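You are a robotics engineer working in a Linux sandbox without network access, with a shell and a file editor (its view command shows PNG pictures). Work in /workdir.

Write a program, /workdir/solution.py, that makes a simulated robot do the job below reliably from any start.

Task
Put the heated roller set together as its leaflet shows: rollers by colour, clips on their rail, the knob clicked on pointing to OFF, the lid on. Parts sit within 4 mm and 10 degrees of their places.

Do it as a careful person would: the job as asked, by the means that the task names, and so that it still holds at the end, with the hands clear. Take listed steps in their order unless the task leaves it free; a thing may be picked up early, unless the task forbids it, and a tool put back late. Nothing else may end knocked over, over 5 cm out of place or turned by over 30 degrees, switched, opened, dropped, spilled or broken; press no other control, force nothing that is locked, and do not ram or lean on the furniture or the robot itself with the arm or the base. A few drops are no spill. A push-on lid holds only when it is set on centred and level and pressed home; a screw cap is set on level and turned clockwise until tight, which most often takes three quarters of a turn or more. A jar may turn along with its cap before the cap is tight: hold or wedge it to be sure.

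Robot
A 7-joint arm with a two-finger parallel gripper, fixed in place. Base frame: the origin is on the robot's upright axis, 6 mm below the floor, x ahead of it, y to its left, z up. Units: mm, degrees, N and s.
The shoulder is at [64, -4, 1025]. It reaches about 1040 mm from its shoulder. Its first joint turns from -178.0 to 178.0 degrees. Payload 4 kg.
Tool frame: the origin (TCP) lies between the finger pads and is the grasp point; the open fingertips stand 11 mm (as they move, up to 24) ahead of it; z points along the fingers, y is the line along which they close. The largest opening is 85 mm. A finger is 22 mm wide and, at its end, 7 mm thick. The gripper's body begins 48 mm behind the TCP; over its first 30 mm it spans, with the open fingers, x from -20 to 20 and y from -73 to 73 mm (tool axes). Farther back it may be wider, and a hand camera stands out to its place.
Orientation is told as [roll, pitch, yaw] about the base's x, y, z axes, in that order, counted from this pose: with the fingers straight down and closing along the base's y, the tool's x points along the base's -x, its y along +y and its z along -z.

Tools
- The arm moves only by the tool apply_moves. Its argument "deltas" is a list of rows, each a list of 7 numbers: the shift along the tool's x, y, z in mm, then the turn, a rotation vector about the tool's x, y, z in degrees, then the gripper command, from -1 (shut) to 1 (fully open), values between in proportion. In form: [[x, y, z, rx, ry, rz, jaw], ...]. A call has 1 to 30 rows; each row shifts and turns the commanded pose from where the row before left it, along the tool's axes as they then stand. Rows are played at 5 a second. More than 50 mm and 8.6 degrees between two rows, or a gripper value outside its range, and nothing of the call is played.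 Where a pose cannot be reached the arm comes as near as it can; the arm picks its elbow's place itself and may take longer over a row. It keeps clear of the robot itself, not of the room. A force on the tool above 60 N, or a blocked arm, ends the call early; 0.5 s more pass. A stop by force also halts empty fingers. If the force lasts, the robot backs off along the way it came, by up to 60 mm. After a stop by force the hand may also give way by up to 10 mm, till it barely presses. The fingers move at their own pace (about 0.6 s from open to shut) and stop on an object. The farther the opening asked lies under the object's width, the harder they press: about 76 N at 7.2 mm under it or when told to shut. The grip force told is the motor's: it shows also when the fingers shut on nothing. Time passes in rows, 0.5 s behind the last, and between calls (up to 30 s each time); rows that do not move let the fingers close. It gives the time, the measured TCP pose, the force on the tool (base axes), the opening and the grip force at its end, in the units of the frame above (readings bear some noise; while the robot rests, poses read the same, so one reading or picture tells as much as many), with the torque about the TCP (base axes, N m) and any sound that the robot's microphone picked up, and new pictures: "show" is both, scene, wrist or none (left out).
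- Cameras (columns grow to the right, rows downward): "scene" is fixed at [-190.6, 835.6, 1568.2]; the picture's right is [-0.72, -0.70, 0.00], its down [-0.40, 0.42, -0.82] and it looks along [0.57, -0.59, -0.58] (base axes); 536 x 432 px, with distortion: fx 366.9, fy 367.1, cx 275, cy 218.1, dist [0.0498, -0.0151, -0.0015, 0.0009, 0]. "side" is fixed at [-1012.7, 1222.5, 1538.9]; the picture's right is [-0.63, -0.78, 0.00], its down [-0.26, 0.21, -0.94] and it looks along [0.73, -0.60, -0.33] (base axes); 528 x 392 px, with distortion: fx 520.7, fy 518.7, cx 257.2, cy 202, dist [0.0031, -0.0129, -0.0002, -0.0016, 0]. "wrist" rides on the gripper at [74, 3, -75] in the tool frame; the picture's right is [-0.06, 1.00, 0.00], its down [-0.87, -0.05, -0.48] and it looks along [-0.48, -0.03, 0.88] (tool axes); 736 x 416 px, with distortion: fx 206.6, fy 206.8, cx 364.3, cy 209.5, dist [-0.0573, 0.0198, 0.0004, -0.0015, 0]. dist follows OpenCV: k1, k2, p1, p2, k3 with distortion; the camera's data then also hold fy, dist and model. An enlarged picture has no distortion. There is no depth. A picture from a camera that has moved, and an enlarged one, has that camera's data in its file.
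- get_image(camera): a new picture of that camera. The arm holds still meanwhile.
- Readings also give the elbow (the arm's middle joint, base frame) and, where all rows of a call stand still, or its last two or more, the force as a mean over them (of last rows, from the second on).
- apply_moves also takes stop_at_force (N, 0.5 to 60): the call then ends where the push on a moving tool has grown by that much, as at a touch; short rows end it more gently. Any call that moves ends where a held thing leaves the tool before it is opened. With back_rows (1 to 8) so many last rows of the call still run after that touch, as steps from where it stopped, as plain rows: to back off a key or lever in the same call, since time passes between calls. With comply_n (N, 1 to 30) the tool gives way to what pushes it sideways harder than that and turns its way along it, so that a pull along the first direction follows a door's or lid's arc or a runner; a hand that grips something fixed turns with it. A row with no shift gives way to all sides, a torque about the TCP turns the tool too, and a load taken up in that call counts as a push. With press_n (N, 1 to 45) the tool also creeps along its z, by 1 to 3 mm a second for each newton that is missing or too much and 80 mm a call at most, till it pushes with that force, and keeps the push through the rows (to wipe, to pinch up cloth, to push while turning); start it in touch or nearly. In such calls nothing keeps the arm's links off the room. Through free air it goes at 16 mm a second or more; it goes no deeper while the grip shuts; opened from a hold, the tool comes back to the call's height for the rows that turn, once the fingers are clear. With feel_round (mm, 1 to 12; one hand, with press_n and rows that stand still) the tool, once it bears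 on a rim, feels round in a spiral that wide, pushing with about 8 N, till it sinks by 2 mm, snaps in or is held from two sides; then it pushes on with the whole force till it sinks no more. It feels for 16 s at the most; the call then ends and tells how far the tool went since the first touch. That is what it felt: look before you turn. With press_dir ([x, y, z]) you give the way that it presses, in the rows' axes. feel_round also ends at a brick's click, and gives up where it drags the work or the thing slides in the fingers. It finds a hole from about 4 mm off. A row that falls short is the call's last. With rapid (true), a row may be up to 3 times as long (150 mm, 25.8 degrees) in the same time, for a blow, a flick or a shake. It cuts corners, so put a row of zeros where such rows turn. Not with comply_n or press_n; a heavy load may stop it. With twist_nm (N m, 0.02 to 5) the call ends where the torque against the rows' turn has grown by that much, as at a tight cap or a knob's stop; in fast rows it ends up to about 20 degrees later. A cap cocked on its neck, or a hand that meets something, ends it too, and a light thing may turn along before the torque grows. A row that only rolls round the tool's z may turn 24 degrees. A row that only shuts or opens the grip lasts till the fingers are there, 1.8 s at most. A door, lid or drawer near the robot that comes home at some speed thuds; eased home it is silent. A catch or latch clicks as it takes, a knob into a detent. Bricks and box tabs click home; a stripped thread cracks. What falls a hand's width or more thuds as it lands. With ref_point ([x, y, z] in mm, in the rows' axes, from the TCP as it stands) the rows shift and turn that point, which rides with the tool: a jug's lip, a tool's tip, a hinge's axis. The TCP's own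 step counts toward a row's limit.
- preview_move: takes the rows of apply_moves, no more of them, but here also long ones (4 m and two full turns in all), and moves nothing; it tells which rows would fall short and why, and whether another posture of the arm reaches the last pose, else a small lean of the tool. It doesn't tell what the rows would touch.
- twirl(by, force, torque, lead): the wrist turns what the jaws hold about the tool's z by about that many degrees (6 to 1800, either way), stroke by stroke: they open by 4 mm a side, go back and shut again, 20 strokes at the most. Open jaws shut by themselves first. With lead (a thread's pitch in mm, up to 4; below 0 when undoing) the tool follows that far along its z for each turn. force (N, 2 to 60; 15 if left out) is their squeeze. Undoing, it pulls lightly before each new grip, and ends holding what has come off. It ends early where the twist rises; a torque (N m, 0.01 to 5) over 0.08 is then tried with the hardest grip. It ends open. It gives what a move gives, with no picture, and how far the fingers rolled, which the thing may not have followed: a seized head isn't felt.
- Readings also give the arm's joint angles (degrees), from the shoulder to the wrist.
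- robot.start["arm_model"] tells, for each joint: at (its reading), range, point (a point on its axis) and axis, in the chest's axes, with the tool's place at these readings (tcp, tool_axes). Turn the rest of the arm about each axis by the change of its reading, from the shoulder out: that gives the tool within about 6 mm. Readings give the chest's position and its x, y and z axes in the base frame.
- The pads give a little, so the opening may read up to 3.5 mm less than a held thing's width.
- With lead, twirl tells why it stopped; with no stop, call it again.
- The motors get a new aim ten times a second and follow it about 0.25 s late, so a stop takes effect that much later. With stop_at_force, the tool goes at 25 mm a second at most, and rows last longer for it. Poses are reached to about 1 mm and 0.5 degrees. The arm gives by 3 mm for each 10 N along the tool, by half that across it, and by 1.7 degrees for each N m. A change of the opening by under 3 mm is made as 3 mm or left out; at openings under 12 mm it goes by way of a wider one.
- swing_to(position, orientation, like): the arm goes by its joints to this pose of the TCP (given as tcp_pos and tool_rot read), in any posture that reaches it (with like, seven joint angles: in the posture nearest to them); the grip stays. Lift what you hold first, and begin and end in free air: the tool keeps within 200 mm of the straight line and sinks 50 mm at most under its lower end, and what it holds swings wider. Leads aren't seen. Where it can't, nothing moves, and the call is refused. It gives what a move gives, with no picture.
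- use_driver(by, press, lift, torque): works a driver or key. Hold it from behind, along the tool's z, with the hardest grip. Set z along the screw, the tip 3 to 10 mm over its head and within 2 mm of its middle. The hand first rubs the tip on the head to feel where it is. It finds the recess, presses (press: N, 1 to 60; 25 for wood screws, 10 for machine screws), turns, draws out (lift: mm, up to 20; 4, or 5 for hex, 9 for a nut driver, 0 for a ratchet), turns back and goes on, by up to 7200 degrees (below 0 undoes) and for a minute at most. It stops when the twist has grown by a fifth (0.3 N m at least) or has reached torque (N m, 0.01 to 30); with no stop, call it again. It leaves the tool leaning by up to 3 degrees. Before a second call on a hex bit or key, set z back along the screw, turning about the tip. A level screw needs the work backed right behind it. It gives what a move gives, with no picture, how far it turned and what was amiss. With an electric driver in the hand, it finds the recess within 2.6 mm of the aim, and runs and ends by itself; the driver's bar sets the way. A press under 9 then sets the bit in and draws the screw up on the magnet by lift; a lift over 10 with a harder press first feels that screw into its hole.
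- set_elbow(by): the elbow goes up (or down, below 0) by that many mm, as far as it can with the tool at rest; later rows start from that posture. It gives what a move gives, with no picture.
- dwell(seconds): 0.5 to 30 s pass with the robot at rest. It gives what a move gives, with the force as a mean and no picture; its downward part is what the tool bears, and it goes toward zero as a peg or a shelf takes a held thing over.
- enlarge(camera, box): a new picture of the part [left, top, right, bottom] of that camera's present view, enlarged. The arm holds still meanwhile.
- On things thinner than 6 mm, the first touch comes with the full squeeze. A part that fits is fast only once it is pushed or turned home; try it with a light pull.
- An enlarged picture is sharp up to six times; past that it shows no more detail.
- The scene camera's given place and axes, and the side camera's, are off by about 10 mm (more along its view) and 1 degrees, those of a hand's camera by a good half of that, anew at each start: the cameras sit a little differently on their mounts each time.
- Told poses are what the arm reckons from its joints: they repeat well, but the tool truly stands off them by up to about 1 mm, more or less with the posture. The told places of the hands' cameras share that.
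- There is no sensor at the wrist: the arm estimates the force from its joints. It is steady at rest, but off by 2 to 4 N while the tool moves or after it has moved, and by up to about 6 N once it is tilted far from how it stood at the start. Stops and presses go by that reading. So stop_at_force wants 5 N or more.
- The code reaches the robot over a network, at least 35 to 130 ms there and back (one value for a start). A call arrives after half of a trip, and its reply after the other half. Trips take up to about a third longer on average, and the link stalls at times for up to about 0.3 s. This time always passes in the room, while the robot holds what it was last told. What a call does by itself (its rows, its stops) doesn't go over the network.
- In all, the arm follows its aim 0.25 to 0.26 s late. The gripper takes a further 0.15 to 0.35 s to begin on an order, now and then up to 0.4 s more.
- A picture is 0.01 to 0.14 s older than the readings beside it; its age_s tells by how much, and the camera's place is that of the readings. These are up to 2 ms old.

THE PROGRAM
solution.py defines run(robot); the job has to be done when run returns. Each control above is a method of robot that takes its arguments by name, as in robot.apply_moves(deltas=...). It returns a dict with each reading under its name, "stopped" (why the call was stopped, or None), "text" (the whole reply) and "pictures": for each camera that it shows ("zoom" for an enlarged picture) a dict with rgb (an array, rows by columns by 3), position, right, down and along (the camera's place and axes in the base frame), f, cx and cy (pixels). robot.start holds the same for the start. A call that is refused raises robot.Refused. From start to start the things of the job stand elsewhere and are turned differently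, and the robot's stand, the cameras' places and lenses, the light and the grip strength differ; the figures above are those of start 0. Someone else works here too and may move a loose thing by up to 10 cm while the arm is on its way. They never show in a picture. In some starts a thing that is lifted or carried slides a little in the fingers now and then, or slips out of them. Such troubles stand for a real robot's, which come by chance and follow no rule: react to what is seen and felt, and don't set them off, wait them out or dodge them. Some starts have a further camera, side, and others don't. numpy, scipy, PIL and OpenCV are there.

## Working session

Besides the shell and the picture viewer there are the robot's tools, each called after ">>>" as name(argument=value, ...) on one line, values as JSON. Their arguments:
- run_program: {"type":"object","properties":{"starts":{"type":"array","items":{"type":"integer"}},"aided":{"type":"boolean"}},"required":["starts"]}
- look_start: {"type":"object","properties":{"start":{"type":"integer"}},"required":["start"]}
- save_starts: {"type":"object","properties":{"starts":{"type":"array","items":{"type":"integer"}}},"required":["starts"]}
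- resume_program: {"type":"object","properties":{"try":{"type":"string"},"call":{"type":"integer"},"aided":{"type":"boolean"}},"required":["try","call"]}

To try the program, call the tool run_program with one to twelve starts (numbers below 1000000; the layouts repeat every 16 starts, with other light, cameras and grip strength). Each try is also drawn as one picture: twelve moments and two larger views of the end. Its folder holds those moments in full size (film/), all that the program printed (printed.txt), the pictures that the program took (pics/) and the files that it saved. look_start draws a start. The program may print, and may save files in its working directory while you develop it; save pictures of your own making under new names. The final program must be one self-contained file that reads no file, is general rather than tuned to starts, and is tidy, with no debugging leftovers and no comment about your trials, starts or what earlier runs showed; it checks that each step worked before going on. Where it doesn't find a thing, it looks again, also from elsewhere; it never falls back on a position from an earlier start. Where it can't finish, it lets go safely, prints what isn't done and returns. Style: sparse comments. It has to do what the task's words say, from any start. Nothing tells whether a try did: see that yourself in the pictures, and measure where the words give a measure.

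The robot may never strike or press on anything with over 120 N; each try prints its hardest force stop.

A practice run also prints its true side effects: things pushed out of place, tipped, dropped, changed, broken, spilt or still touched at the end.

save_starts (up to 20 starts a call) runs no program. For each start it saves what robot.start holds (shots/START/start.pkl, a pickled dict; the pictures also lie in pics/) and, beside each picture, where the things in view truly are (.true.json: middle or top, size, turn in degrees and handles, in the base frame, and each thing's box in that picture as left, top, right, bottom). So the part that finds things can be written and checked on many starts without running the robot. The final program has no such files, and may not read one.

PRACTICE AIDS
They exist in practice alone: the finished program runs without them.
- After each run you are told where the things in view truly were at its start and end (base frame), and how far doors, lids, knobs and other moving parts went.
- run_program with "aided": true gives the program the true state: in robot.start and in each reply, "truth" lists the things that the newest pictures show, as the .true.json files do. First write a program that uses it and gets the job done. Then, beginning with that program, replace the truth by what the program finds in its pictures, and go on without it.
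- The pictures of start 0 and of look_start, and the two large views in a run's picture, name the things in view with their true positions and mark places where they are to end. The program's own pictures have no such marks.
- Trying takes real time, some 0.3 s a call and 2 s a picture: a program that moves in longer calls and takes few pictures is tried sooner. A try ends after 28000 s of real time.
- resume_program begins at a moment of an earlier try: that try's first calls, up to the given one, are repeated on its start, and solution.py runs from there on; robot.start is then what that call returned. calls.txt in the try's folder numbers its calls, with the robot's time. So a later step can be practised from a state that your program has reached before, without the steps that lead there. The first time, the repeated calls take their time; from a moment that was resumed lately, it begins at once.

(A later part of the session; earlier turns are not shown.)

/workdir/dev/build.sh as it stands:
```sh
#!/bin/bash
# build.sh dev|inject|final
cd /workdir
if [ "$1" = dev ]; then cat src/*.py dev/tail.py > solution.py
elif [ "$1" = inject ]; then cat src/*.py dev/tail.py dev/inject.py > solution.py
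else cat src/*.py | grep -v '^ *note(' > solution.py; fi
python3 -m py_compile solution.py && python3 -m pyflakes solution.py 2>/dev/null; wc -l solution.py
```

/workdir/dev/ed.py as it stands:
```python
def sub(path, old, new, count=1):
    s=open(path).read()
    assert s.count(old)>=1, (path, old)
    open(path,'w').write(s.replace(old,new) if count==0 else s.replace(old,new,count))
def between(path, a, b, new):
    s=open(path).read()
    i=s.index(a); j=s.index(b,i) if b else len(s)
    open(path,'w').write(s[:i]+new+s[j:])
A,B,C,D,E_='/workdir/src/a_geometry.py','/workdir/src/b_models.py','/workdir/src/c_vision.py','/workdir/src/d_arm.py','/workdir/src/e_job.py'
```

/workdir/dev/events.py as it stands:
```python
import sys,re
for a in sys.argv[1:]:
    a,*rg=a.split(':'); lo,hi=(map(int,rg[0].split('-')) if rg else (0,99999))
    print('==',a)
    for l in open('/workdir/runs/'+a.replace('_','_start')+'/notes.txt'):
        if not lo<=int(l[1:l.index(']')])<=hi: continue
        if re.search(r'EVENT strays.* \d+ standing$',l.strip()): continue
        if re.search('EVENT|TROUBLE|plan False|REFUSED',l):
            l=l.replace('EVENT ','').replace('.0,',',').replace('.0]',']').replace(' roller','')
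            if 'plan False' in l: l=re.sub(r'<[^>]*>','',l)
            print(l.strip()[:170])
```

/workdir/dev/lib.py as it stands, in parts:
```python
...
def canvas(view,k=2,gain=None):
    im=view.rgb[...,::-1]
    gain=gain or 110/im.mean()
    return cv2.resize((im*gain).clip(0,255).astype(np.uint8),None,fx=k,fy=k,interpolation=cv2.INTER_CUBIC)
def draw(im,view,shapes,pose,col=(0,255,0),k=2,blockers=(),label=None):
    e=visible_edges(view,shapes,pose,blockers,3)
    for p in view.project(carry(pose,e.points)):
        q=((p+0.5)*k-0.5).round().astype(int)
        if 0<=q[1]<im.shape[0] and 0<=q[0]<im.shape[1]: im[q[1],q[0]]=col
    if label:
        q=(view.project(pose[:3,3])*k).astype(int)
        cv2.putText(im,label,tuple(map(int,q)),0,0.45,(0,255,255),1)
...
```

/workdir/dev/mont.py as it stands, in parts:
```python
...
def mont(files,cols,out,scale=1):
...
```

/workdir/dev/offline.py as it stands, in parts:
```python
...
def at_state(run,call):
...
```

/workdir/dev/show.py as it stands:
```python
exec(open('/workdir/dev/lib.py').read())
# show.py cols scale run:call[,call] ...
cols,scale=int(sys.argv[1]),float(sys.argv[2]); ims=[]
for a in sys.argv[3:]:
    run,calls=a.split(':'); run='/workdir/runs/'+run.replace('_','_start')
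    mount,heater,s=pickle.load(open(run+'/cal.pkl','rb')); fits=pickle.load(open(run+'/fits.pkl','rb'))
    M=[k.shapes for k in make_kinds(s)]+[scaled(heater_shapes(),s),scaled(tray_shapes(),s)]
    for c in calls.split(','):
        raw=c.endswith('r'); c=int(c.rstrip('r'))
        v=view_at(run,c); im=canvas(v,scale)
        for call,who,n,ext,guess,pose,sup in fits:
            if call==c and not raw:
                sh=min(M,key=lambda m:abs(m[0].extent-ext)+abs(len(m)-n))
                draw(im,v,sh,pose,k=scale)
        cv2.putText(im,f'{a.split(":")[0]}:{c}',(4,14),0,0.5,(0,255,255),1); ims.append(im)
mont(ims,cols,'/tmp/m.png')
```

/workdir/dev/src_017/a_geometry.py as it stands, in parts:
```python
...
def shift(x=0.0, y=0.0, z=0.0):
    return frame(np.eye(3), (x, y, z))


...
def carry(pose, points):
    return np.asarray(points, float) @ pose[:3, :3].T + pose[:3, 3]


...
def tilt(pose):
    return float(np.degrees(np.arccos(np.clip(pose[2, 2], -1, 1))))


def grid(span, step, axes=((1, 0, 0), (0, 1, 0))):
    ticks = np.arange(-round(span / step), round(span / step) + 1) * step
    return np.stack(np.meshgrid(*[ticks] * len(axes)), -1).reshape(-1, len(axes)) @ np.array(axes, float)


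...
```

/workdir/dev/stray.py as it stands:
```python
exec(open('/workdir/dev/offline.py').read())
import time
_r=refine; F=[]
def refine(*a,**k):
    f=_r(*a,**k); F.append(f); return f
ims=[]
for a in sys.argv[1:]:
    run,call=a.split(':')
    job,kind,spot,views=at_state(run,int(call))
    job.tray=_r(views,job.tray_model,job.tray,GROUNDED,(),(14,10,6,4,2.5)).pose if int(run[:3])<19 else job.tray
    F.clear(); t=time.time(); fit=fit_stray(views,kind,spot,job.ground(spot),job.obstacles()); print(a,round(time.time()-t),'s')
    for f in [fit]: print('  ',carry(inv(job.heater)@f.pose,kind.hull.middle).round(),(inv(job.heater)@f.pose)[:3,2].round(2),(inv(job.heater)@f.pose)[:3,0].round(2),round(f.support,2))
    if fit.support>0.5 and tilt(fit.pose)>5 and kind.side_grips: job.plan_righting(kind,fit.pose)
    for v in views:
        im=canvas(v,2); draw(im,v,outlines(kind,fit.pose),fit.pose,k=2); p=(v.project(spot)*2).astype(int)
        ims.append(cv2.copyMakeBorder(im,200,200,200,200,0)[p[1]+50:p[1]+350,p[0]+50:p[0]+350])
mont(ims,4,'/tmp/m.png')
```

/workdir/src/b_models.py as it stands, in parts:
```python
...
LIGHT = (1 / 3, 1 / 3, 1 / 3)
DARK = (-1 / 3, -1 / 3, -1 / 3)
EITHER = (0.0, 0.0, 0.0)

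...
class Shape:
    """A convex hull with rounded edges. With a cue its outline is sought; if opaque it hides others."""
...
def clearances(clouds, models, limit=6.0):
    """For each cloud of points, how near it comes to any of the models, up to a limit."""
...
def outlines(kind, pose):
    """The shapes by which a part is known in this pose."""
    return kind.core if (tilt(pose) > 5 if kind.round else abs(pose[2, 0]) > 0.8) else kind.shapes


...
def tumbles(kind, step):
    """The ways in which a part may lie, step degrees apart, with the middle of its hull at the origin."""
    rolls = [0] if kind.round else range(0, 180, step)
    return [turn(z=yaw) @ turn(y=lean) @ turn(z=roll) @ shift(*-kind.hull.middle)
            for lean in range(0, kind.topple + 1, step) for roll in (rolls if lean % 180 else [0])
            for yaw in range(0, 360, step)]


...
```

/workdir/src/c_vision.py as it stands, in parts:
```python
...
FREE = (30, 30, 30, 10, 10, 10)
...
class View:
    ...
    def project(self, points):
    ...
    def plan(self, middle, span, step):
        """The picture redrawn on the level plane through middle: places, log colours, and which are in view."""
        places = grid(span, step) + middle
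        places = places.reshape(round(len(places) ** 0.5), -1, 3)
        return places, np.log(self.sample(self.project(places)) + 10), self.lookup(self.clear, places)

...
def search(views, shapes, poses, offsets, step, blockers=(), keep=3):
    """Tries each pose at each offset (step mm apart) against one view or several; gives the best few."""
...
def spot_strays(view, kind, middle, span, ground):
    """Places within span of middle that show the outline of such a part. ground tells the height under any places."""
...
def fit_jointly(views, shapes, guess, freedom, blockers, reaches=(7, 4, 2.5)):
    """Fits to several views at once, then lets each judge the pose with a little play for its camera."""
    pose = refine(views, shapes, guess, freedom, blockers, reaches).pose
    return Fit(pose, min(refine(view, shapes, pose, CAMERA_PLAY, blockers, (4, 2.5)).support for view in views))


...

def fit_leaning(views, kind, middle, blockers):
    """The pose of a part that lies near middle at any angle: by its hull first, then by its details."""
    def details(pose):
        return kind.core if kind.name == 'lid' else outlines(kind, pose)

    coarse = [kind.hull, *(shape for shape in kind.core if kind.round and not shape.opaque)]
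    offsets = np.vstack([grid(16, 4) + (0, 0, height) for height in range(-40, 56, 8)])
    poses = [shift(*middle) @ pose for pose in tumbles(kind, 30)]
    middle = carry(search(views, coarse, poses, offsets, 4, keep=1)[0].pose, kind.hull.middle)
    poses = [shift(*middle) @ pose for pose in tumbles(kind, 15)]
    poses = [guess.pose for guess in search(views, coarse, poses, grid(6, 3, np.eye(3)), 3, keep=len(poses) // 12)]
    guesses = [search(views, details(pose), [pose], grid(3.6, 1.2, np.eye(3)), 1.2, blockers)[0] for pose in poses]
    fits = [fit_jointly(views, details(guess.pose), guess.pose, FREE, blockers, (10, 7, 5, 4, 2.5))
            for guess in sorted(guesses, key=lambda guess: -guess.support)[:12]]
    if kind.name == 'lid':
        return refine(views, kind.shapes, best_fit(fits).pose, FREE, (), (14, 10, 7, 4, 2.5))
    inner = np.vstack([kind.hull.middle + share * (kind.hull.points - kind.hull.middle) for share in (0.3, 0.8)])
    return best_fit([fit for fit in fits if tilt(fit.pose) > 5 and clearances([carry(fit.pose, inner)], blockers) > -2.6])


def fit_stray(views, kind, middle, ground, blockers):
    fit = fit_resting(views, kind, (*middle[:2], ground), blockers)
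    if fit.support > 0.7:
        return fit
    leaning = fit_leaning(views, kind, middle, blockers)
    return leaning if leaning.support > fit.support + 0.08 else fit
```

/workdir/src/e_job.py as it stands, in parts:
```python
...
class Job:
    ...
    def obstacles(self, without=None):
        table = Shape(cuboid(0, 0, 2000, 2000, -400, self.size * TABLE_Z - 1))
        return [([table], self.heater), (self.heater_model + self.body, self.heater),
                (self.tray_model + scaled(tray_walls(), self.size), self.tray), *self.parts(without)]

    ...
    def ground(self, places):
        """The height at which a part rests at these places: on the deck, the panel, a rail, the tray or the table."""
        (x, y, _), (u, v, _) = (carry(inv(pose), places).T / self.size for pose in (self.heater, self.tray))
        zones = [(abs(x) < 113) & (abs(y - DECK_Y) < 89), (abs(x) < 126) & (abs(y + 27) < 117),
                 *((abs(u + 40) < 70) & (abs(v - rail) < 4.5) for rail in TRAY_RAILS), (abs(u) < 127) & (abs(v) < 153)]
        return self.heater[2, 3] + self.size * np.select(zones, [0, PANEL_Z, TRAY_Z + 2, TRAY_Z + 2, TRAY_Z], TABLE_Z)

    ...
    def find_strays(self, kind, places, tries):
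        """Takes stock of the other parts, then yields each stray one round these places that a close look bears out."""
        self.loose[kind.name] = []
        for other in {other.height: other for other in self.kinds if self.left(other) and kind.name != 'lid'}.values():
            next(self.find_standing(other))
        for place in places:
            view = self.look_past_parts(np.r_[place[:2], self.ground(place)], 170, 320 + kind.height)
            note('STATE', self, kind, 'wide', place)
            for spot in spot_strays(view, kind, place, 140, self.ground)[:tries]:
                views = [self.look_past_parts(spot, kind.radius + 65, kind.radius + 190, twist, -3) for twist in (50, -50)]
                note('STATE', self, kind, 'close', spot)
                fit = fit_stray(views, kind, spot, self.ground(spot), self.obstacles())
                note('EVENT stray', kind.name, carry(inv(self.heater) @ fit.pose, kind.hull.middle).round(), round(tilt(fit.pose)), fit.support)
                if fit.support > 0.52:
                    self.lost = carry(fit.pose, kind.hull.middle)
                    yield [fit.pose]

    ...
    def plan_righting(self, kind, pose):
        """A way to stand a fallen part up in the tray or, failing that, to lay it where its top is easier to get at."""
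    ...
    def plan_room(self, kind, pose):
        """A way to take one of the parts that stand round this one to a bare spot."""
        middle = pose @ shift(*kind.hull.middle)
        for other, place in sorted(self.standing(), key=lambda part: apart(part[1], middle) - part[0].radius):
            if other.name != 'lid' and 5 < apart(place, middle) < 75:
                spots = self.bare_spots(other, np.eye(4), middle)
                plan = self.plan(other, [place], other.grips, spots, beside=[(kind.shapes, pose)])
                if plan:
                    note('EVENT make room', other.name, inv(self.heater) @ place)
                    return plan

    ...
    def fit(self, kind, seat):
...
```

View /tmp/m.png

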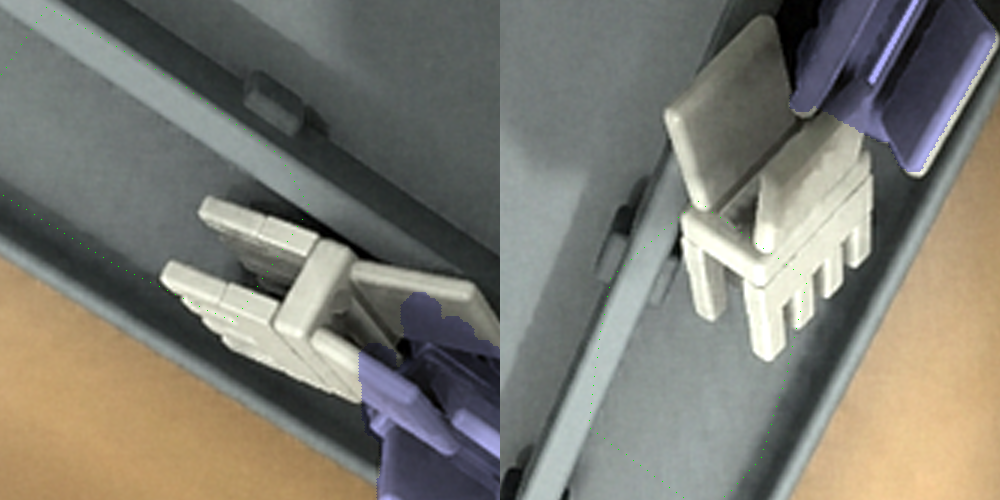

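```bash
cd /workdir && cat > /tmp/k.py <<'E'
exec(open('/workdir/dev/offline.py').read())
ims=[]
for run,wide,call in (('019_3',280,292),('018_3',285,289)):
  job,kind,place,views=at_state(run,wide)
  for cue in (LIGHT,(1.6,0.1,-1.4),(2,0,-2),(1,1,-2)):
    k=kind._replace(hull=Shape(kind.hull.points,cue))
    print(cue); 
    _n=note; note=lambda *a: L.append((a[1].round().tolist(),round(a[2],2))); L=[]
    spot_strays(views[-1],k,place,140,job.ground); print(L[:4]); note=_n
  job,kind,spot,views=at_state(run,call)
  k=kind._replace(hull=Shape(kind.hull.points,(1.6,0.1,-1.4)))
  t=time.time(); fit=fit_leaning(views,k,spot,job.obstacles()); print(time.time()-t,carry(fit.pose,kind.hull.middle),tilt(fit.pose),fit.support)
  for v in views:
    im=canvas(v,2); draw(im,v,outlines(k,fit.pose),fit.pose,k=2); p=(v.project(spot)*2).astype(int)
    ims.append(cv2.copyMakeBorder(im,300,300,300,300,0)[p[1]+130:p[1]+470,p[0]+130:p[0]+470])
mont(ims,4,'/tmp/m.png')
E
python3 /tmp/k.py 2>&1 | cut -c1-300
```

```text
(0.3333333333333333, 0.3333333333333333, 0.3333333333333333)
[([298.0, 164.0, 690.0], 0.75), ([378.0, 368.0, 690.0], 0.71), ([430.0, 216.0, 694.0], 0.58), ([346.0, 328.0, 725.0], 0.63)]
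(1.6, 0.1, -1.4)
[([374.0, 328.0, 694.0], 0.6), ([410.0, 368.0, 694.0], 0.63), ([438.0, 212.0, 694.0], 0.55), ([334.0, 204.0, 690.0], 0.49)]
(2, 0, -2)
[([370.0, 328.0, 690.0], 0.67), ([406.0, 368.0, 694.0], 0.65), ([358.0, 300.0, 725.0], 0.56), ([466.0, 104.0, 690.0], 0.55)]
(1, 1, -2)
[([370.0, 328.0, 690.0], 0.64), ([410.0, 368.0, 694.0], 0.63), ([470.0, 100.0, 690.0], 0.53), ([334.0, 204.0, 690.0], 0.5)]
26.07862949371338 [ 0.          0.         18.18076702] 0.0 0.0
(0.3333333333333333, 0.3333333333333333, 0.3333333333333333)
[([396.0, 240.0, 694.0], 0.7), ([300.0, 156.0, 690.0], 0.78), ([368.0, 320.0, 694.0], 0.67), ([376.0, 368.0, 690.0], 0.71)]
(1.6, 0.1, -1.4)
[([396.0, 240.0, 690.0], 0.65), ([372.0, 328.0, 694.0], 0.63), ([408.0, 368.0, 694.0], 0.62), ([360.0, 184.0, 690.0], 0.48)]
(2, 0, -2)
[([372.0, 328.0, 694.0], 0.67), ([400.0, 360.0, 694.0], 0.68), ([396.0, 240.0, 690.0], 0.53), ([468.0, 100.0, 690.0], 0.56)]
(1, 1, -2)
[([372.0, 328.0, 694.0], 0.65), ([400.0, 360.0, 694.0], 0.65), ([396.0, 240.0, 690.0], 0.47), ([468.0, 100.0, 690.0], 0.54)]
24.356518268585205 [392.33877701 244.38014262 692.4921896 ] 95.96616602347021 0.7933884297520661
```

View /tmp/m.png

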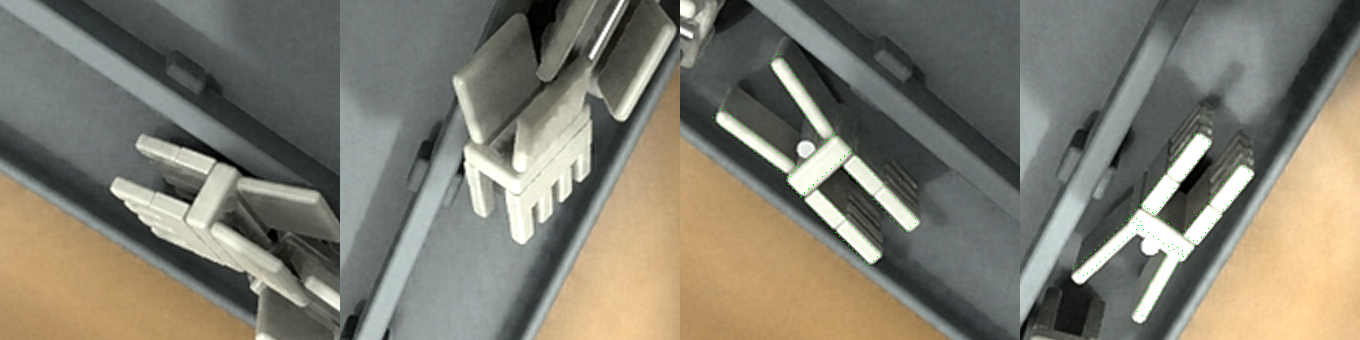

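```bash
cd /workdir && cat > /tmp/k.py <<'E'
exec(open('/workdir/dev/offline.py').read())
ims=[]
job,kind,spot,views=at_state('019_3',292)
kind=kind._replace(hull=Shape(kind.hull.points,(1.6,0.1,-1.4)))
blockers=job.obstacles(); middle=spot
coarse=[kind.hull]
def P(f): print('  ',carry(f.pose,kind.hull.middle).round(),f.pose[:3,2].round(2),f.pose[:3,0].round(2),round(f.support,2))
offsets = np.vstack([grid(16, 4) + (0, 0, height) for height in range(-40, 56, 8)])
poses = [shift(*middle) @ pose for pose in tumbles(kind, 30)]
g=search(views, coarse, poses, offsets, 4, keep=3); [P(f) for f in g]
middle = carry(g[0].pose, kind.hull.middle)
poses = [shift(*middle) @ pose for pose in tumbles(kind, 15)]
g=search(views, coarse, poses, grid(6, 3, np.eye(3)), 3, keep=len(poses) // 12); print('fine'); [P(f) for f in g[:3]]
guesses = sorted([search(views, outlines(kind,f.pose), [f.pose], grid(3.6, 1.2, np.eye(3)), 1.2, blockers)[0] for f in g],key=lambda f:-f.support)
print('det'); [P(f) for f in guesses[:4]]
fits = sorted([fit_jointly(views, outlines(kind,guess.pose), guess.pose, FREE, blockers, (10, 7, 5, 4, 2.5)) for guess in guesses[:12]],key=lambda f:-f.support)
inner = np.vstack([kind.hull.middle + share * (kind.hull.points - kind.hull.middle) for share in (0.3, 0.8)])
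print('fits')
for f in fits[:4]: P(f); print(clearances([carry(f.pose, inner)], blockers))
for fit in (guesses[0],fits[0]):
  for v in views:
    im=canvas(v,2); draw(im,v,outlines(kind,fit.pose),fit.pose,k=2,col=(0,0,255)); p=(v.project(spot)*2).astype(int)
    ims.append(cv2.copyMakeBorder(im,300,300,300,300,0)[p[1]+130:p[1]+470,p[0]+130:p[0]+470])
mont(ims,4,'/tmp/m.png')
E
python3 /tmp/k.py 2>&1 | cut -c1-300
```

```text
   [426. 216. 678.] [-0.43  0.25 -0.87] [-0.5  -0.87 -0.  ] 0.53
   [438. 212. 702.] [ 0.75 -0.43  0.5 ] [ 0.65  0.62 -0.43] 0.52
   [438. 212. 702.] [-0.5   0.   -0.87] [ 0.75 -0.5  -0.43] 0.48
fine
   [422. 216. 675.] [-0.61  0.35 -0.71] [-0.13 -0.93 -0.35] 0.48
   [422. 216. 675.] [-0.61  0.35 -0.71] [-0.32 -0.93 -0.18] 0.48
   [426. 213. 684.] [0.25 0.07 0.97] [-0.69  0.71  0.13] 0.47
det
   [421. 212. 670.] [ 0.61 -0.35  0.71] [-0.46  0.57  0.68] 0.71
   [425. 207. 668.] [-0.35  0.61  0.71] [-0.57  0.46 -0.68] 0.6
   [420. 219. 672.] [ 0.5  -0.5   0.71] [ 0.67 -0.3  -0.68] 0.57
   [424. 214. 671.] [ 0.25 -0.43  0.87] [ 0.64 -0.6  -0.48] 0.45
fits
   [428. 210. 672.] [ 0.01 -0.    1.  ] [-0.53  0.85  0.01] 0.54
[-22.28289093]
   [428. 210. 672.] [ 0.01 -0.    1.  ] [ 0.53 -0.85 -0.01] 0.54
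[-22.28289093]
   [415. 215. 669.] [-0.67  0.3  -0.68] [ 0.45 -0.56 -0.7 ] 0.53
[-26.19694543]
   [427. 213. 670.] [ 0.06 -0.23  0.97] [ 0.45 -0.86 -0.23] 0.52
[-25.48446655]
```

View /tmp/m.png

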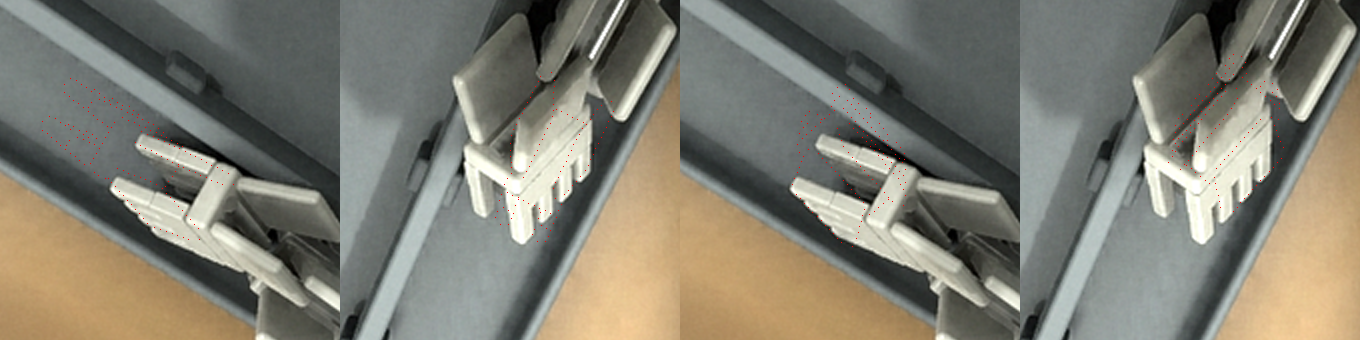

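```bash
cd /workdir && cat > /tmp/e.py <<'E'
exec(open('/workdir/dev/ed.py').read())
sub(C,"def fit_leaning(views, kind, middle, blockers):","def fit_leaning(views, kind, middle, ground, blockers):")
sub(C,"""    poses = [shift(*middle) @ pose for pose in tumbles(kind, 30)]
    middle = carry(search(""","""    offsets = offsets[middle[2] + offsets[:, 2] > ground(middle + offsets) + 6]
    poses = [shift(*middle) @ pose for pose in tumbles(kind, 30)]
    middle = carry(search(""")
sub(C,"(*middle[:2], ground), blockers)","(*middle[:2], ground(middle)), blockers)")
sub(C,"fit_leaning(views, kind, middle, blockers)","fit_leaning(views, kind, middle, ground, blockers)")
sub(E_,"fit_stray(views, kind, spot, self.ground(spot),","fit_stray(views, kind, spot, self.ground,")
sub('/workdir/dev/stray.py',"job.ground(spot)","job.ground")
E
python3 /tmp/e.py; cat > /tmp/k.py <<'E'
exec(open('/workdir/dev/offline.py').read())
ims=[]
job,kind,spot,views=at_state('019_3',292)
for cue in (LIGHT,(1.0,0.2,-0.6)):
  k=kind._replace(hull=Shape(kind.hull.points,cue))
  t=time.time(); fit=fit_leaning(views,k,spot,job.ground,job.obstacles()); print(time.time()-t,carry(fit.pose,kind.hull.middle),tilt(fit.pose),fit.support)
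  if fit.support>.5: job.plan_righting(k,fit.pose)
  for v in views:
    im=canvas(v,2); draw(im,v,outlines(k,fit.pose),fit.pose,k=2,col=(0,0,255)); p=(v.project(spot)*2).astype(int)
    ims.append(cv2.copyMakeBorder(im,300,300,300,300,0)[p[1]+130:p[1]+470,p[0]+130:p[0]+470])
mont(ims,4,'/tmp/m.png')
E
python3 /tmp/k.py 2>&1 | cut -c1-300
```

```text
22.897155284881592 [418.40837121 219.21448104 702.64564094] 34.409769993592 0.34108527131782945
21.65670943260193 [418.40837121 219.21448104 702.64564094] 34.409769993592 0.34108527131782945
```

View /tmp/m.png

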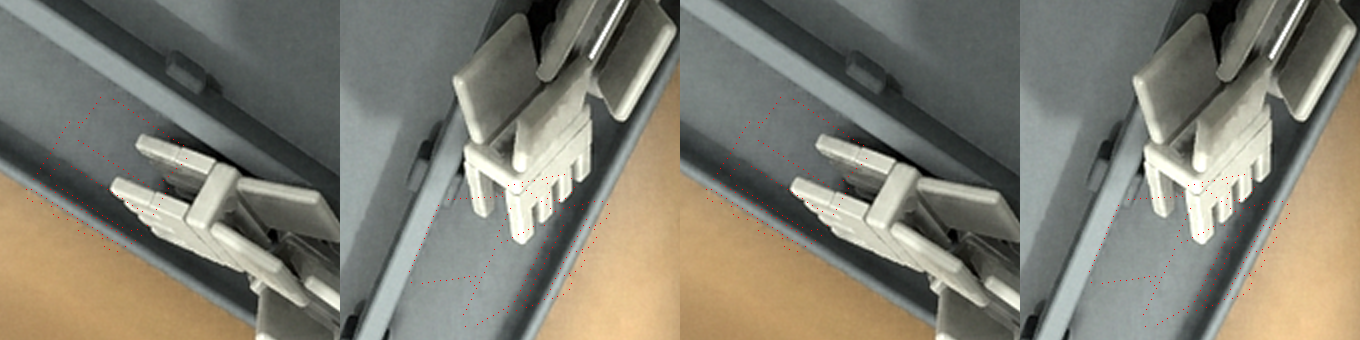

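```bash
cd /workdir && cat > /tmp/e.py <<'E'
exec(open('/workdir/dev/ed.py').read())
sub(C,"""    coarse = [kind.hull, *(shape for shape in kind.core if kind.round and not shape.opaque)]
""","""    hull = Shape(kind.hull.points, CREAM) if kind.name == 'clip' else kind.hull
    coarse = [hull, *(shape for shape in kind.core if kind.round and not shape.opaque)]
""")
sub(B,"EITHER = (0.0, 0.0, 0.0)","CREAM = (1.6, 0.1, -1.4)\nEITHER = (0.0, 0.0, 0.0)")
E
python3 /tmp/e.py; python3 dev/stray.py 019_3:292 019_3:288 019_3:296 | cut -c1-200
```

```text
019_3:292 30 s
   [ 255. -136.  -20.] [0.72 0.35 0.6 ] [-0.7   0.37  0.61] 0.83
019_3:288 30 s
   [123. -53. -34.] [ 0.04  1.   -0.04] [-0.73  0.06  0.68] 0.4
019_3:296 30 s
   [108. -91.   2.] [-0.04 -1.    0.  ] [-0. -0. -1.] 0.26
```

View /tmp/m.png

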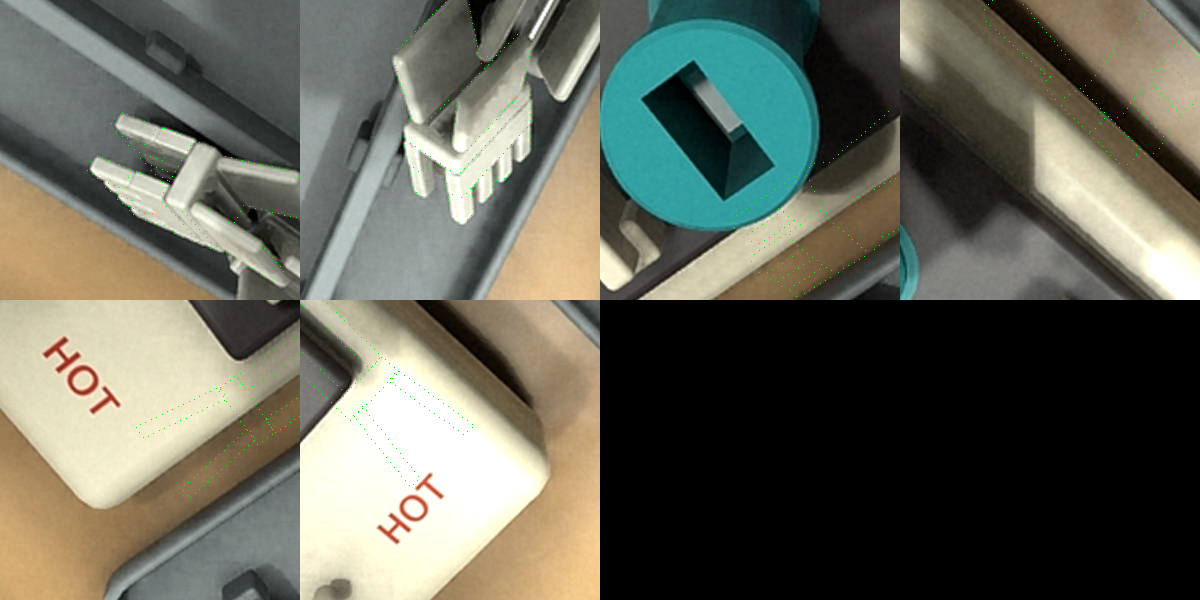

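```bash
cd /workdir && cat > /tmp/e.py <<'E'
exec(open('/workdir/dev/ed.py').read())
sub(E_,"plan = self.plan(other, [place], other.grips, spots, beside","plan = self.plan(other, [place], other.grips + other.side_grips, spots, beside")
sub('/workdir/dev/stray.py',"job.plan_righting(kind,fit.pose)","job.plan_righting(kind,fit.pose) or job.plan_room(kind,fit.pose)")
E
python3 /tmp/e.py; time python3 dev/stray.py 019_3:292 018_3:289 | cut -c1-200
```

```text
019_3:292 27 s
   [ 255. -136.  -20.] [0.72 0.35 0.6 ] [-0.7   0.37  0.61] 0.83
plan False <3.4 0.0 46.2 | -0.0 -150.0 -0.0> 0.90 1.99 5.00 2.49 <159.9 -25.7 -38.7 | 0.0 0.0 -17.9>
EVENT make room clip <275.9 -139.6 -38.7 | 0.0 0.0 176.3>
018_3:289 7 s
   [ 197. -141.  -30.] [-0.99  0.15 -0.  ] [ 0.  0. -1.] 0.85
plan False <0.0 0.0 49.1 | 127.3 -127.3 -0.0> 0.00 5.00 5.00 7.00 <254.9 -40.6 -38.7 | -0.0 -0.0 -137.9>
EVENT make room clip <159.8 -137.0 -38.7 | 0.0 -0.0 -167.1>
real	1m4.151s
user	1m16.127s
sys	0m0.460s
```

```bash
cd /workdir && dev/build.sh inject
```

```text
1593 solution.py
```

>>> run_program(starts=[3,5,6,14], aided=true)

```text
start 3: the program ran to its end; ended at 2497 s after 552 calls; force stops 0; side effects: none; picture: runs/020_start3/film.png
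truly, at the start (base frame, mm): roller heater middle [323.0, 463.0, 723.0], turned -42.0 degrees; large hair roller middle [579.0, 401.0, 712.0], turned -116.0 degrees; large hair roller middle [584.0, 241.0, 712.0], turned -137.0 degrees; large hair roller middle [576.0, 326.0, 712.0], turned 36.0 degrees; large hair roller middle [522.0, 425.0, 712.0], turned 80.0 degrees; medium hair roller middle [443.0, 360.0, 712.0], turned 173.0 degrees; medium hair roller middle [647.0, 293.0, 712.0], turned 160.0 degrees; medium hair roller middle [532.0, 335.0, 712.0], turned -40.0 degrees; medium hair roller middle [543.0, 278.0, 712.0], turned -125.0 degrees; small hair roller middle [621.0, 363.0, 712.0], turned 116.0 degrees; small hair roller middle [470.0, 309.0, 712.0], turned -8.0 degrees; small hair roller middle [508.0, 371.0, 712.0], turned 130.0 degrees; small hair roller middle [623.0, 263.0, 712.0], turned 137.0 degrees; roller clip middle [367.0, 273.0, 703.0], turned 150.0 degrees; roller clip middle [416.0, 228.0, 703.0], turned 125.0 degrees; roller clip middle [452.0, 194.0, 703.0], turned 134.0 degrees
truly, at the end (base frame, mm): roller heater middle [323.0, 463.0, 723.0], turned -42.0 degrees; large hair roller middle [429.0, 465.0, 750.0], turned 137.0 degrees; large hair roller middle [353.0, 534.0, 750.0], turned 138.0 degrees; large hair roller middle [315.0, 568.0, 750.0], turned -42.0 degrees; large hair roller middle [391.0, 500.0, 750.0], turned -42.0 degrees; medium hair roller middle [283.0, 533.0, 750.0], turned 137.0 degrees; medium hair roller middle [397.0, 430.0, 750.0], turned 137.0 degrees; medium hair roller middle [321.0, 499.0, 750.0], turned -43.0 degrees; medium hair roller middle [359.0, 464.0, 750.0], turned 136.0 degrees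; small hair roller middle [370.0, 400.0, 750.0], turned 138.0 degrees; small hair roller middle [293.0, 468.0, 750.0], turned 138.0 degrees; small hair roller middle [256.0, 504.0, 750.0], turned 137.0 degrees; small hair roller middle [332.0, 435.0, 750.0], turned 138.0 degrees; roller clip middle [325.0, 396.0, 743.0], turned 138.0 degrees; roller clip middle [278.0, 439.0, 743.0], turned 138.0 degrees; roller clip middle [417.0, 221.0, 691.0], turned -135.0 degrees
Stopped: no clip was found that could be gripped.
Not done: 1 x clip, 1 x knob, 1 x lid.

start 5: the program ran to its end; ended at 2405 s after 527 calls; force stops 0; side effects: none; picture: runs/020_start5/film.png
truly, at the start (base frame, mm): roller heater middle [364.0, 442.0, 733.0], turned -24.0 degrees; large hair roller middle [582.0, 379.0, 721.0], turned 85.0 degrees; large hair roller middle [627.0, 227.0, 721.0], turned -24.0 degrees; large hair roller middle [616.0, 282.0, 721.0], turned 20.0 degrees; large hair roller middle [536.0, 402.0, 721.0], turned 26.0 degrees; medium hair roller middle [469.0, 283.0, 721.0], turned 110.0 degrees; medium hair roller middle [666.0, 318.0, 721.0], turned 46.0 degrees; medium hair roller middle [573.0, 329.0, 721.0], turned -138.0 degrees; medium hair roller middle [576.0, 255.0, 721.0], turned -72.0 degrees; small hair roller middle [640.0, 368.0, 721.0], turned 108.0 degrees; small hair roller middle [527.0, 278.0, 721.0], turned 135.0 degrees; small hair roller middle [500.0, 334.0, 721.0], turned 38.0 degrees; small hair roller middle [673.0, 267.0, 721.0], turned -16.0 degrees; roller clip middle [430.0, 192.0, 712.0], turned 139.0 degrees; roller clip middle [467.0, 181.0, 712.0], turned 161.0 degrees; roller clip middle [503.0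, 154.0, 712.0], turned 153.0 degrees
truly, at the end (base frame, mm): roller heater middle [364.0, 442.0, 733.0], turned -24.0 degrees; large hair roller middle [465.0, 477.0, 760.0], turned -24.0 degrees; large hair roller middle [323.0, 539.0, 760.0], turned 156.0 degrees; large hair roller middle [370.0, 518.0, 760.0], turned -24.0 degrees; large hair roller middle [417.0, 498.0, 760.0], turned -24.0 degrees; medium hair roller middle [445.0, 433.0, 760.0], turned 155.0 degrees; medium hair roller middle [397.0, 454.0, 760.0], turned 155.0 degrees; medium hair roller middle [303.0, 496.0, 760.0], turned 156.0 degrees; medium hair roller middle [350.0, 475.0, 760.0], turned -25.0 degrees; small hair roller middle [428.0, 396.0, 760.0], turned 156.0 degrees; small hair roller middle [334.0, 438.0, 760.0], turned 155.0 degrees; small hair roller middle [287.0, 459.0, 760.0], turned -24.0 degrees; small hair roller middle [381.0, 417.0, 760.0], turned -24.0 degrees; roller clip middle [357.0, 392.0, 752.0], turned 156.0 degrees; roller clip middle [387.0, 378.0, 752.0], turned 156.0 degrees; roller clip middle [271.0, 429.0, 752.0], turned 156.0 degrees
Stopped: no clip was found that could be gripped.
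Not done: 1 x clip, 1 x knob, 1 x lid.

start 6: the program ran to its end; ended at 833 s after 441 calls; force stops 0; side effects: hr clip3 was dropped, not set down; picture: runs/020_start6/film.png
truly, at the start (base frame, mm): roller heater middle [278.0, 555.0, 783.0], turned -37.0 degrees; large hair roller middle [590.0, 468.0, 771.0], turned 60.0 degrees; large hair roller middle [594.0, 290.0, 771.0], turned -20.0 degrees; large hair roller middle [581.0, 396.0, 771.0], turned 72.0 degrees; large hair roller middle [534.0, 508.0, 771.0], turned 8.0 degrees; medium hair roller middle [451.0, 399.0, 771.0], turned -28.0 degrees; medium hair roller middle [665.0, 377.0, 771.0], turned 70.0 degrees; medium hair roller middle [526.0, 451.0, 771.0], turned -52.0 degrees; medium hair roller middle [541.0, 338.0, 771.0], turned 163.0 degrees; small hair roller middle [623.0, 415.0, 771.0], turned -109.0 degrees; small hair roller middle [470.0, 362.0, 771.0], turned 25.0 degrees; small hair roller middle [486.0, 458.0, 771.0], turned -60.0 degrees; small hair roller middle [623.0, 336.0, 771.0], turned 27.0 degrees; roller clip middle [376.0, 357.0, 760.0], turned 140.0 degrees; roller clip middle [409.0, 304.0, 762.0], turned 139.0 degrees; roller clip middle [436.0, 262.0, 760.0], turned 151.0 degrees
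truly, at the end (base frame, mm): roller heater middle [278.0, 555.0, 783.0], turned -37.0 degrees; large hair roller middle [302.0, 637.0, 813.0], turned 143.0 degrees; large hair roller middle [393.0, 569.0, 813.0], turned -37.0 degrees; large hair roller middle [257.0, 670.0, 813.0], turned 143.0 degrees; large hair roller middle [348.0, 602.0, 813.0], turned -38.0 degrees; medium hair roller middle [226.0, 628.0, 813.0], turned -37.0 degrees; medium hair roller middle [362.0, 528.0, 813.0], turned 143.0 degrees; medium hair roller middle [272.0, 594.0, 813.0], turned -36.0 degrees; medium hair roller middle [317.0, 561.0, 813.0], turned 143.0 degrees; small hair roller middle [336.0, 492.0, 813.0], turned -36.0 degrees; small hair roller middle [201.0, 592.0, 813.0], turned -36.0 degrees; small hair roller middle [246.0, 559.0, 813.0], turned -36.0 degrees; small hair roller middle [291.0, 525.0, 813.0], turned -36.0 degrees; roller clip middle [232.0, 524.0, 804.0], turned 143.0 degrees; roller clip middle [205.0, 544.0, 804.0], turned 143.0 degrees; roller clip middle [260.0, 503.0, 804.0], turned 144.0 degrees
The set is put together.

start 14: the program ran to its end; ended at 795 s after 419 calls; force stops 0; side effects: none; picture: runs/020_start14/film.png
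truly, at the start (base frame, mm): roller heater middle [266.0, 416.0, 711.0], turned -39.0 degrees; large hair roller middle [519.0, 326.0, 700.0], turned 51.0 degrees; large hair roller middle [547.0, 159.0, 700.0], turned -125.0 degrees; large hair roller middle [521.0, 254.0, 700.0], turned 134.0 degrees; large hair roller middle [458.0, 353.0, 700.0], turned -90.0 degrees; medium hair roller middle [410.0, 251.0, 700.0], turned 51.0 degrees; medium hair roller middle [616.0, 266.0, 700.0], turned -3.0 degrees; medium hair roller middle [481.0, 290.0, 700.0], turned -17.0 degrees; medium hair roller middle [504.0, 197.0, 700.0], turned -64.0 degrees; small hair roller middle [557.0, 295.0, 700.0], turned -69.0 degrees; small hair roller middle [455.0, 215.0, 700.0], turned 159.0 degrees; small hair roller middle [436.0, 287.0, 700.0], turned -77.0 degrees; small hair roller middle [553.0, 218.0, 700.0], turned -136.0 degrees; roller clip middle [365.0, 159.0, 691.0], turned 153.0 degrees; roller clip middle [400.0, 139.0, 691.0], turned 149.0 degrees; roller clip middle [445.0, 143.0, 691.0], turned 148.0 degrees
truly, at the end (base frame, mm): roller heater middle [266.0, 416.0, 711.0], turned -39.0 degrees; large hair roller middle [370.0, 423.0, 738.0], turned -39.0 degrees; large hair roller middle [292.0, 487.0, 738.0], turned 141.0 degrees; large hair roller middle [330.0, 456.0, 738.0], turned -39.0 degrees; large hair roller middle [253.0, 519.0, 738.0], turned 141.0 degrees; medium hair roller middle [341.0, 387.0, 738.0], turned -39.0 degrees; medium hair roller middle [223.0, 482.0, 738.0], turned -40.0 degrees; medium hair roller middle [301.0, 419.0, 738.0], turned -41.0 degrees; medium hair roller middle [262.0, 451.0, 738.0], turned -39.0 degrees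; small hair roller middle [198.0, 452.0, 738.0], turned -39.0 degrees; small hair roller middle [237.0, 420.0, 738.0], turned -39.0 degrees; small hair roller middle [277.0, 388.0, 738.0], turned -39.0 degrees; small hair roller middle [315.0, 356.0, 738.0], turned 140.0 degrees; roller clip middle [296.0, 331.0, 730.0], turned 141.0 degrees; roller clip middle [271.0, 351.0, 730.0], turned 141.0 degrees; roller clip middle [199.0, 409.0, 730.0], turned 141.0 degrees
The set is put together.
```

```bash
cd /workdir && for s in 3 5 6 14; do python3 dev/events.py 020_$s | awk '!(/stray/ && $NF<0.45)' | cut -c1-150; done
```

```text
== 020_3
[268] INJECTED drop clip 1 12
[268] TROUBLE injected drop <150.0 -68.7 47.5 | -122.7 -131.7 -0.2> 11.60
[318] RECOVERED
[328] INJECTED drop clip 1 14
[328] TROUBLE injected drop <275.2 -137.2 46.9 | -131.0 -123.1 -0.1> 11.20
[346] stray clip [232, -142, -31] 90 0.65
[346] plan False  4.45 -0.47 -99.00 -inf
[346] plan False  0.00 5.00 5.00 7.00
[346] make room clip <159.9 -137.3 -38.7 | -0.0 -0.0 -167.0>
[355] set down <-0.4 -0.6 -0.2 | -0.1 0.2 0.1> [-1.3, -1.4, 5.1] [37.1, 55.4, -8.7, 80.5, 10.5, 44.8, -19.4]
[369] stray clip [232, -142, -31] 90 0.64
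[369] plan False  4.45 -0.29 -99.00 -inf
[403] RECOVERED
[449] stray clip [232, -141, -31] 90 0.60
[449] plan False  4.45 -0.45 -99.00 -inf
[467] stray clip [232, -141, -32] 90 0.68
[467] plan False  4.85 -0.13 -99.00 -inf
[551] GAVE UP no clip was found that could be gripped
== 020_5
[253] INJECTED drop clip 3 13
[253] TROUBLE injected drop <172.9 -162.9 106.6 | 133.0 121.1 0.4> 12.00
[302] RECOVERED
[312] INJECTED drop clip 1 14
[312] TROUBLE injected drop <211.0 -177.9 47.1 | -138.5 -114.9 0.2> 12.00
[346] stray clip [212, -182, -12] 28 0.46
[362] RECOVERED
[526] GAVE UP no clip was found that could be gripped
== 020_6
[218] INJECTED drop clip 14 15
[218] TROUBLE injected drop <-85.9 -78.5 124.0 | 127.1 127.3 0.2> 13.30
[219] RECOVERED
[313] INJECTED drop knob 10 15
[313] TROUBLE injected drop <171.6 -136.0 101.9 | -91.1 -155.1 -0.1> 20.90
[329] stray knob [152, -150, -33] 90 0.72
[329] plan False  1.70 1.31 4.21 0.72
[329] plan False  1.90 5.00 5.00 5.10
[338] set down <0.1 -0.4 -0.7 | 0.0 -0.0 0.1> [-0.4, 1, 3.2] [44.7, 52.2, 12.1, 80.1, 0.5, 49.6, 82.6]
[350] stray knob [363, -84, -29] 90 0.72
[350] plan False  1.70 3.15 4.21 2.92
[360] set down <0.9 -0.7 0.1 | 0.0 -0.0 0.1> [-0.3, -3.1, 0.4] [12.8, 82.4, -45.3, 106.4, -7.7, -74.9, 47.1]
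[364] unfold False [-18.2, 43.7, -75.6, 108.5, -120.5, -57.2, 127]
[396] RECOVERED
[406] INJECTED drop lid 1 15
[406] TROUBLE injected drop <-278.9 -97.1 97.6 | -3.4 -168.9 -0.8> 9.10
[426] stray lid [-281, -98, 39] 0 0.96
[440] RECOVERED
== 020_14
[315] INJECTED drop knob 1 15
[315] TROUBLE injected drop <348.2 -107.7 24.1 | 133.5 120.7 0.1> 18.00
[374] RECOVERED
[384] INJECTED drop lid 1 15
[384] TROUBLE injected drop <-278.2 37.1 89.8 | -9.5 -179.6 0.3> 6.80
[404] stray lid [-275, 42, 35] 0 0.86
[418] RECOVERED
```

```bash
cd /workdir && awk -F'[][]' '$2>=253 && $2<=290' runs/020_start5/notes.txt | grep -E 'spot|stray|found' | cut -c1-120|head -16;  python3 dev/show.py 2 1 020_5:267r,326r,346r,364r 020_3:449r,467r
```

```text
[260] found clip 0.80 0.78 0.77 0.70
[262] found knob 0.78
[266]   spot [337.6, 164.2, 697.98] 0.79
[266]   spot [465.6, 344.2, 697.98] 0.68
[266]   spot [453.6, 380.2, 697.98] 0.69
[266]   spot [417.6, 372.2, 740.94] 0.63
[266]   spot [489.6, 384.2, 702.12] 0.62
[266]   spot [413.6, 308.2, 733.12] 0.59
[266]   spot [501.6, 160.2, 703.96] 0.55
[270] EVENT stray clip [78.0, -288.0, -25.0] 180 0.25
[274] EVENT stray clip [135.0, -90.0, -25.0] 180 0.29
[278] EVENT stray clip [113.0, -25.0, -0.0] 90 0.27
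[282] EVENT stray clip [98.0, -69.0, 8.0] 90 0.26
[286] EVENT stray clip [113.0, -17.0, -26.0] 180 0.26
[288] found clip 0.80 0.77 0.77 0.69
```

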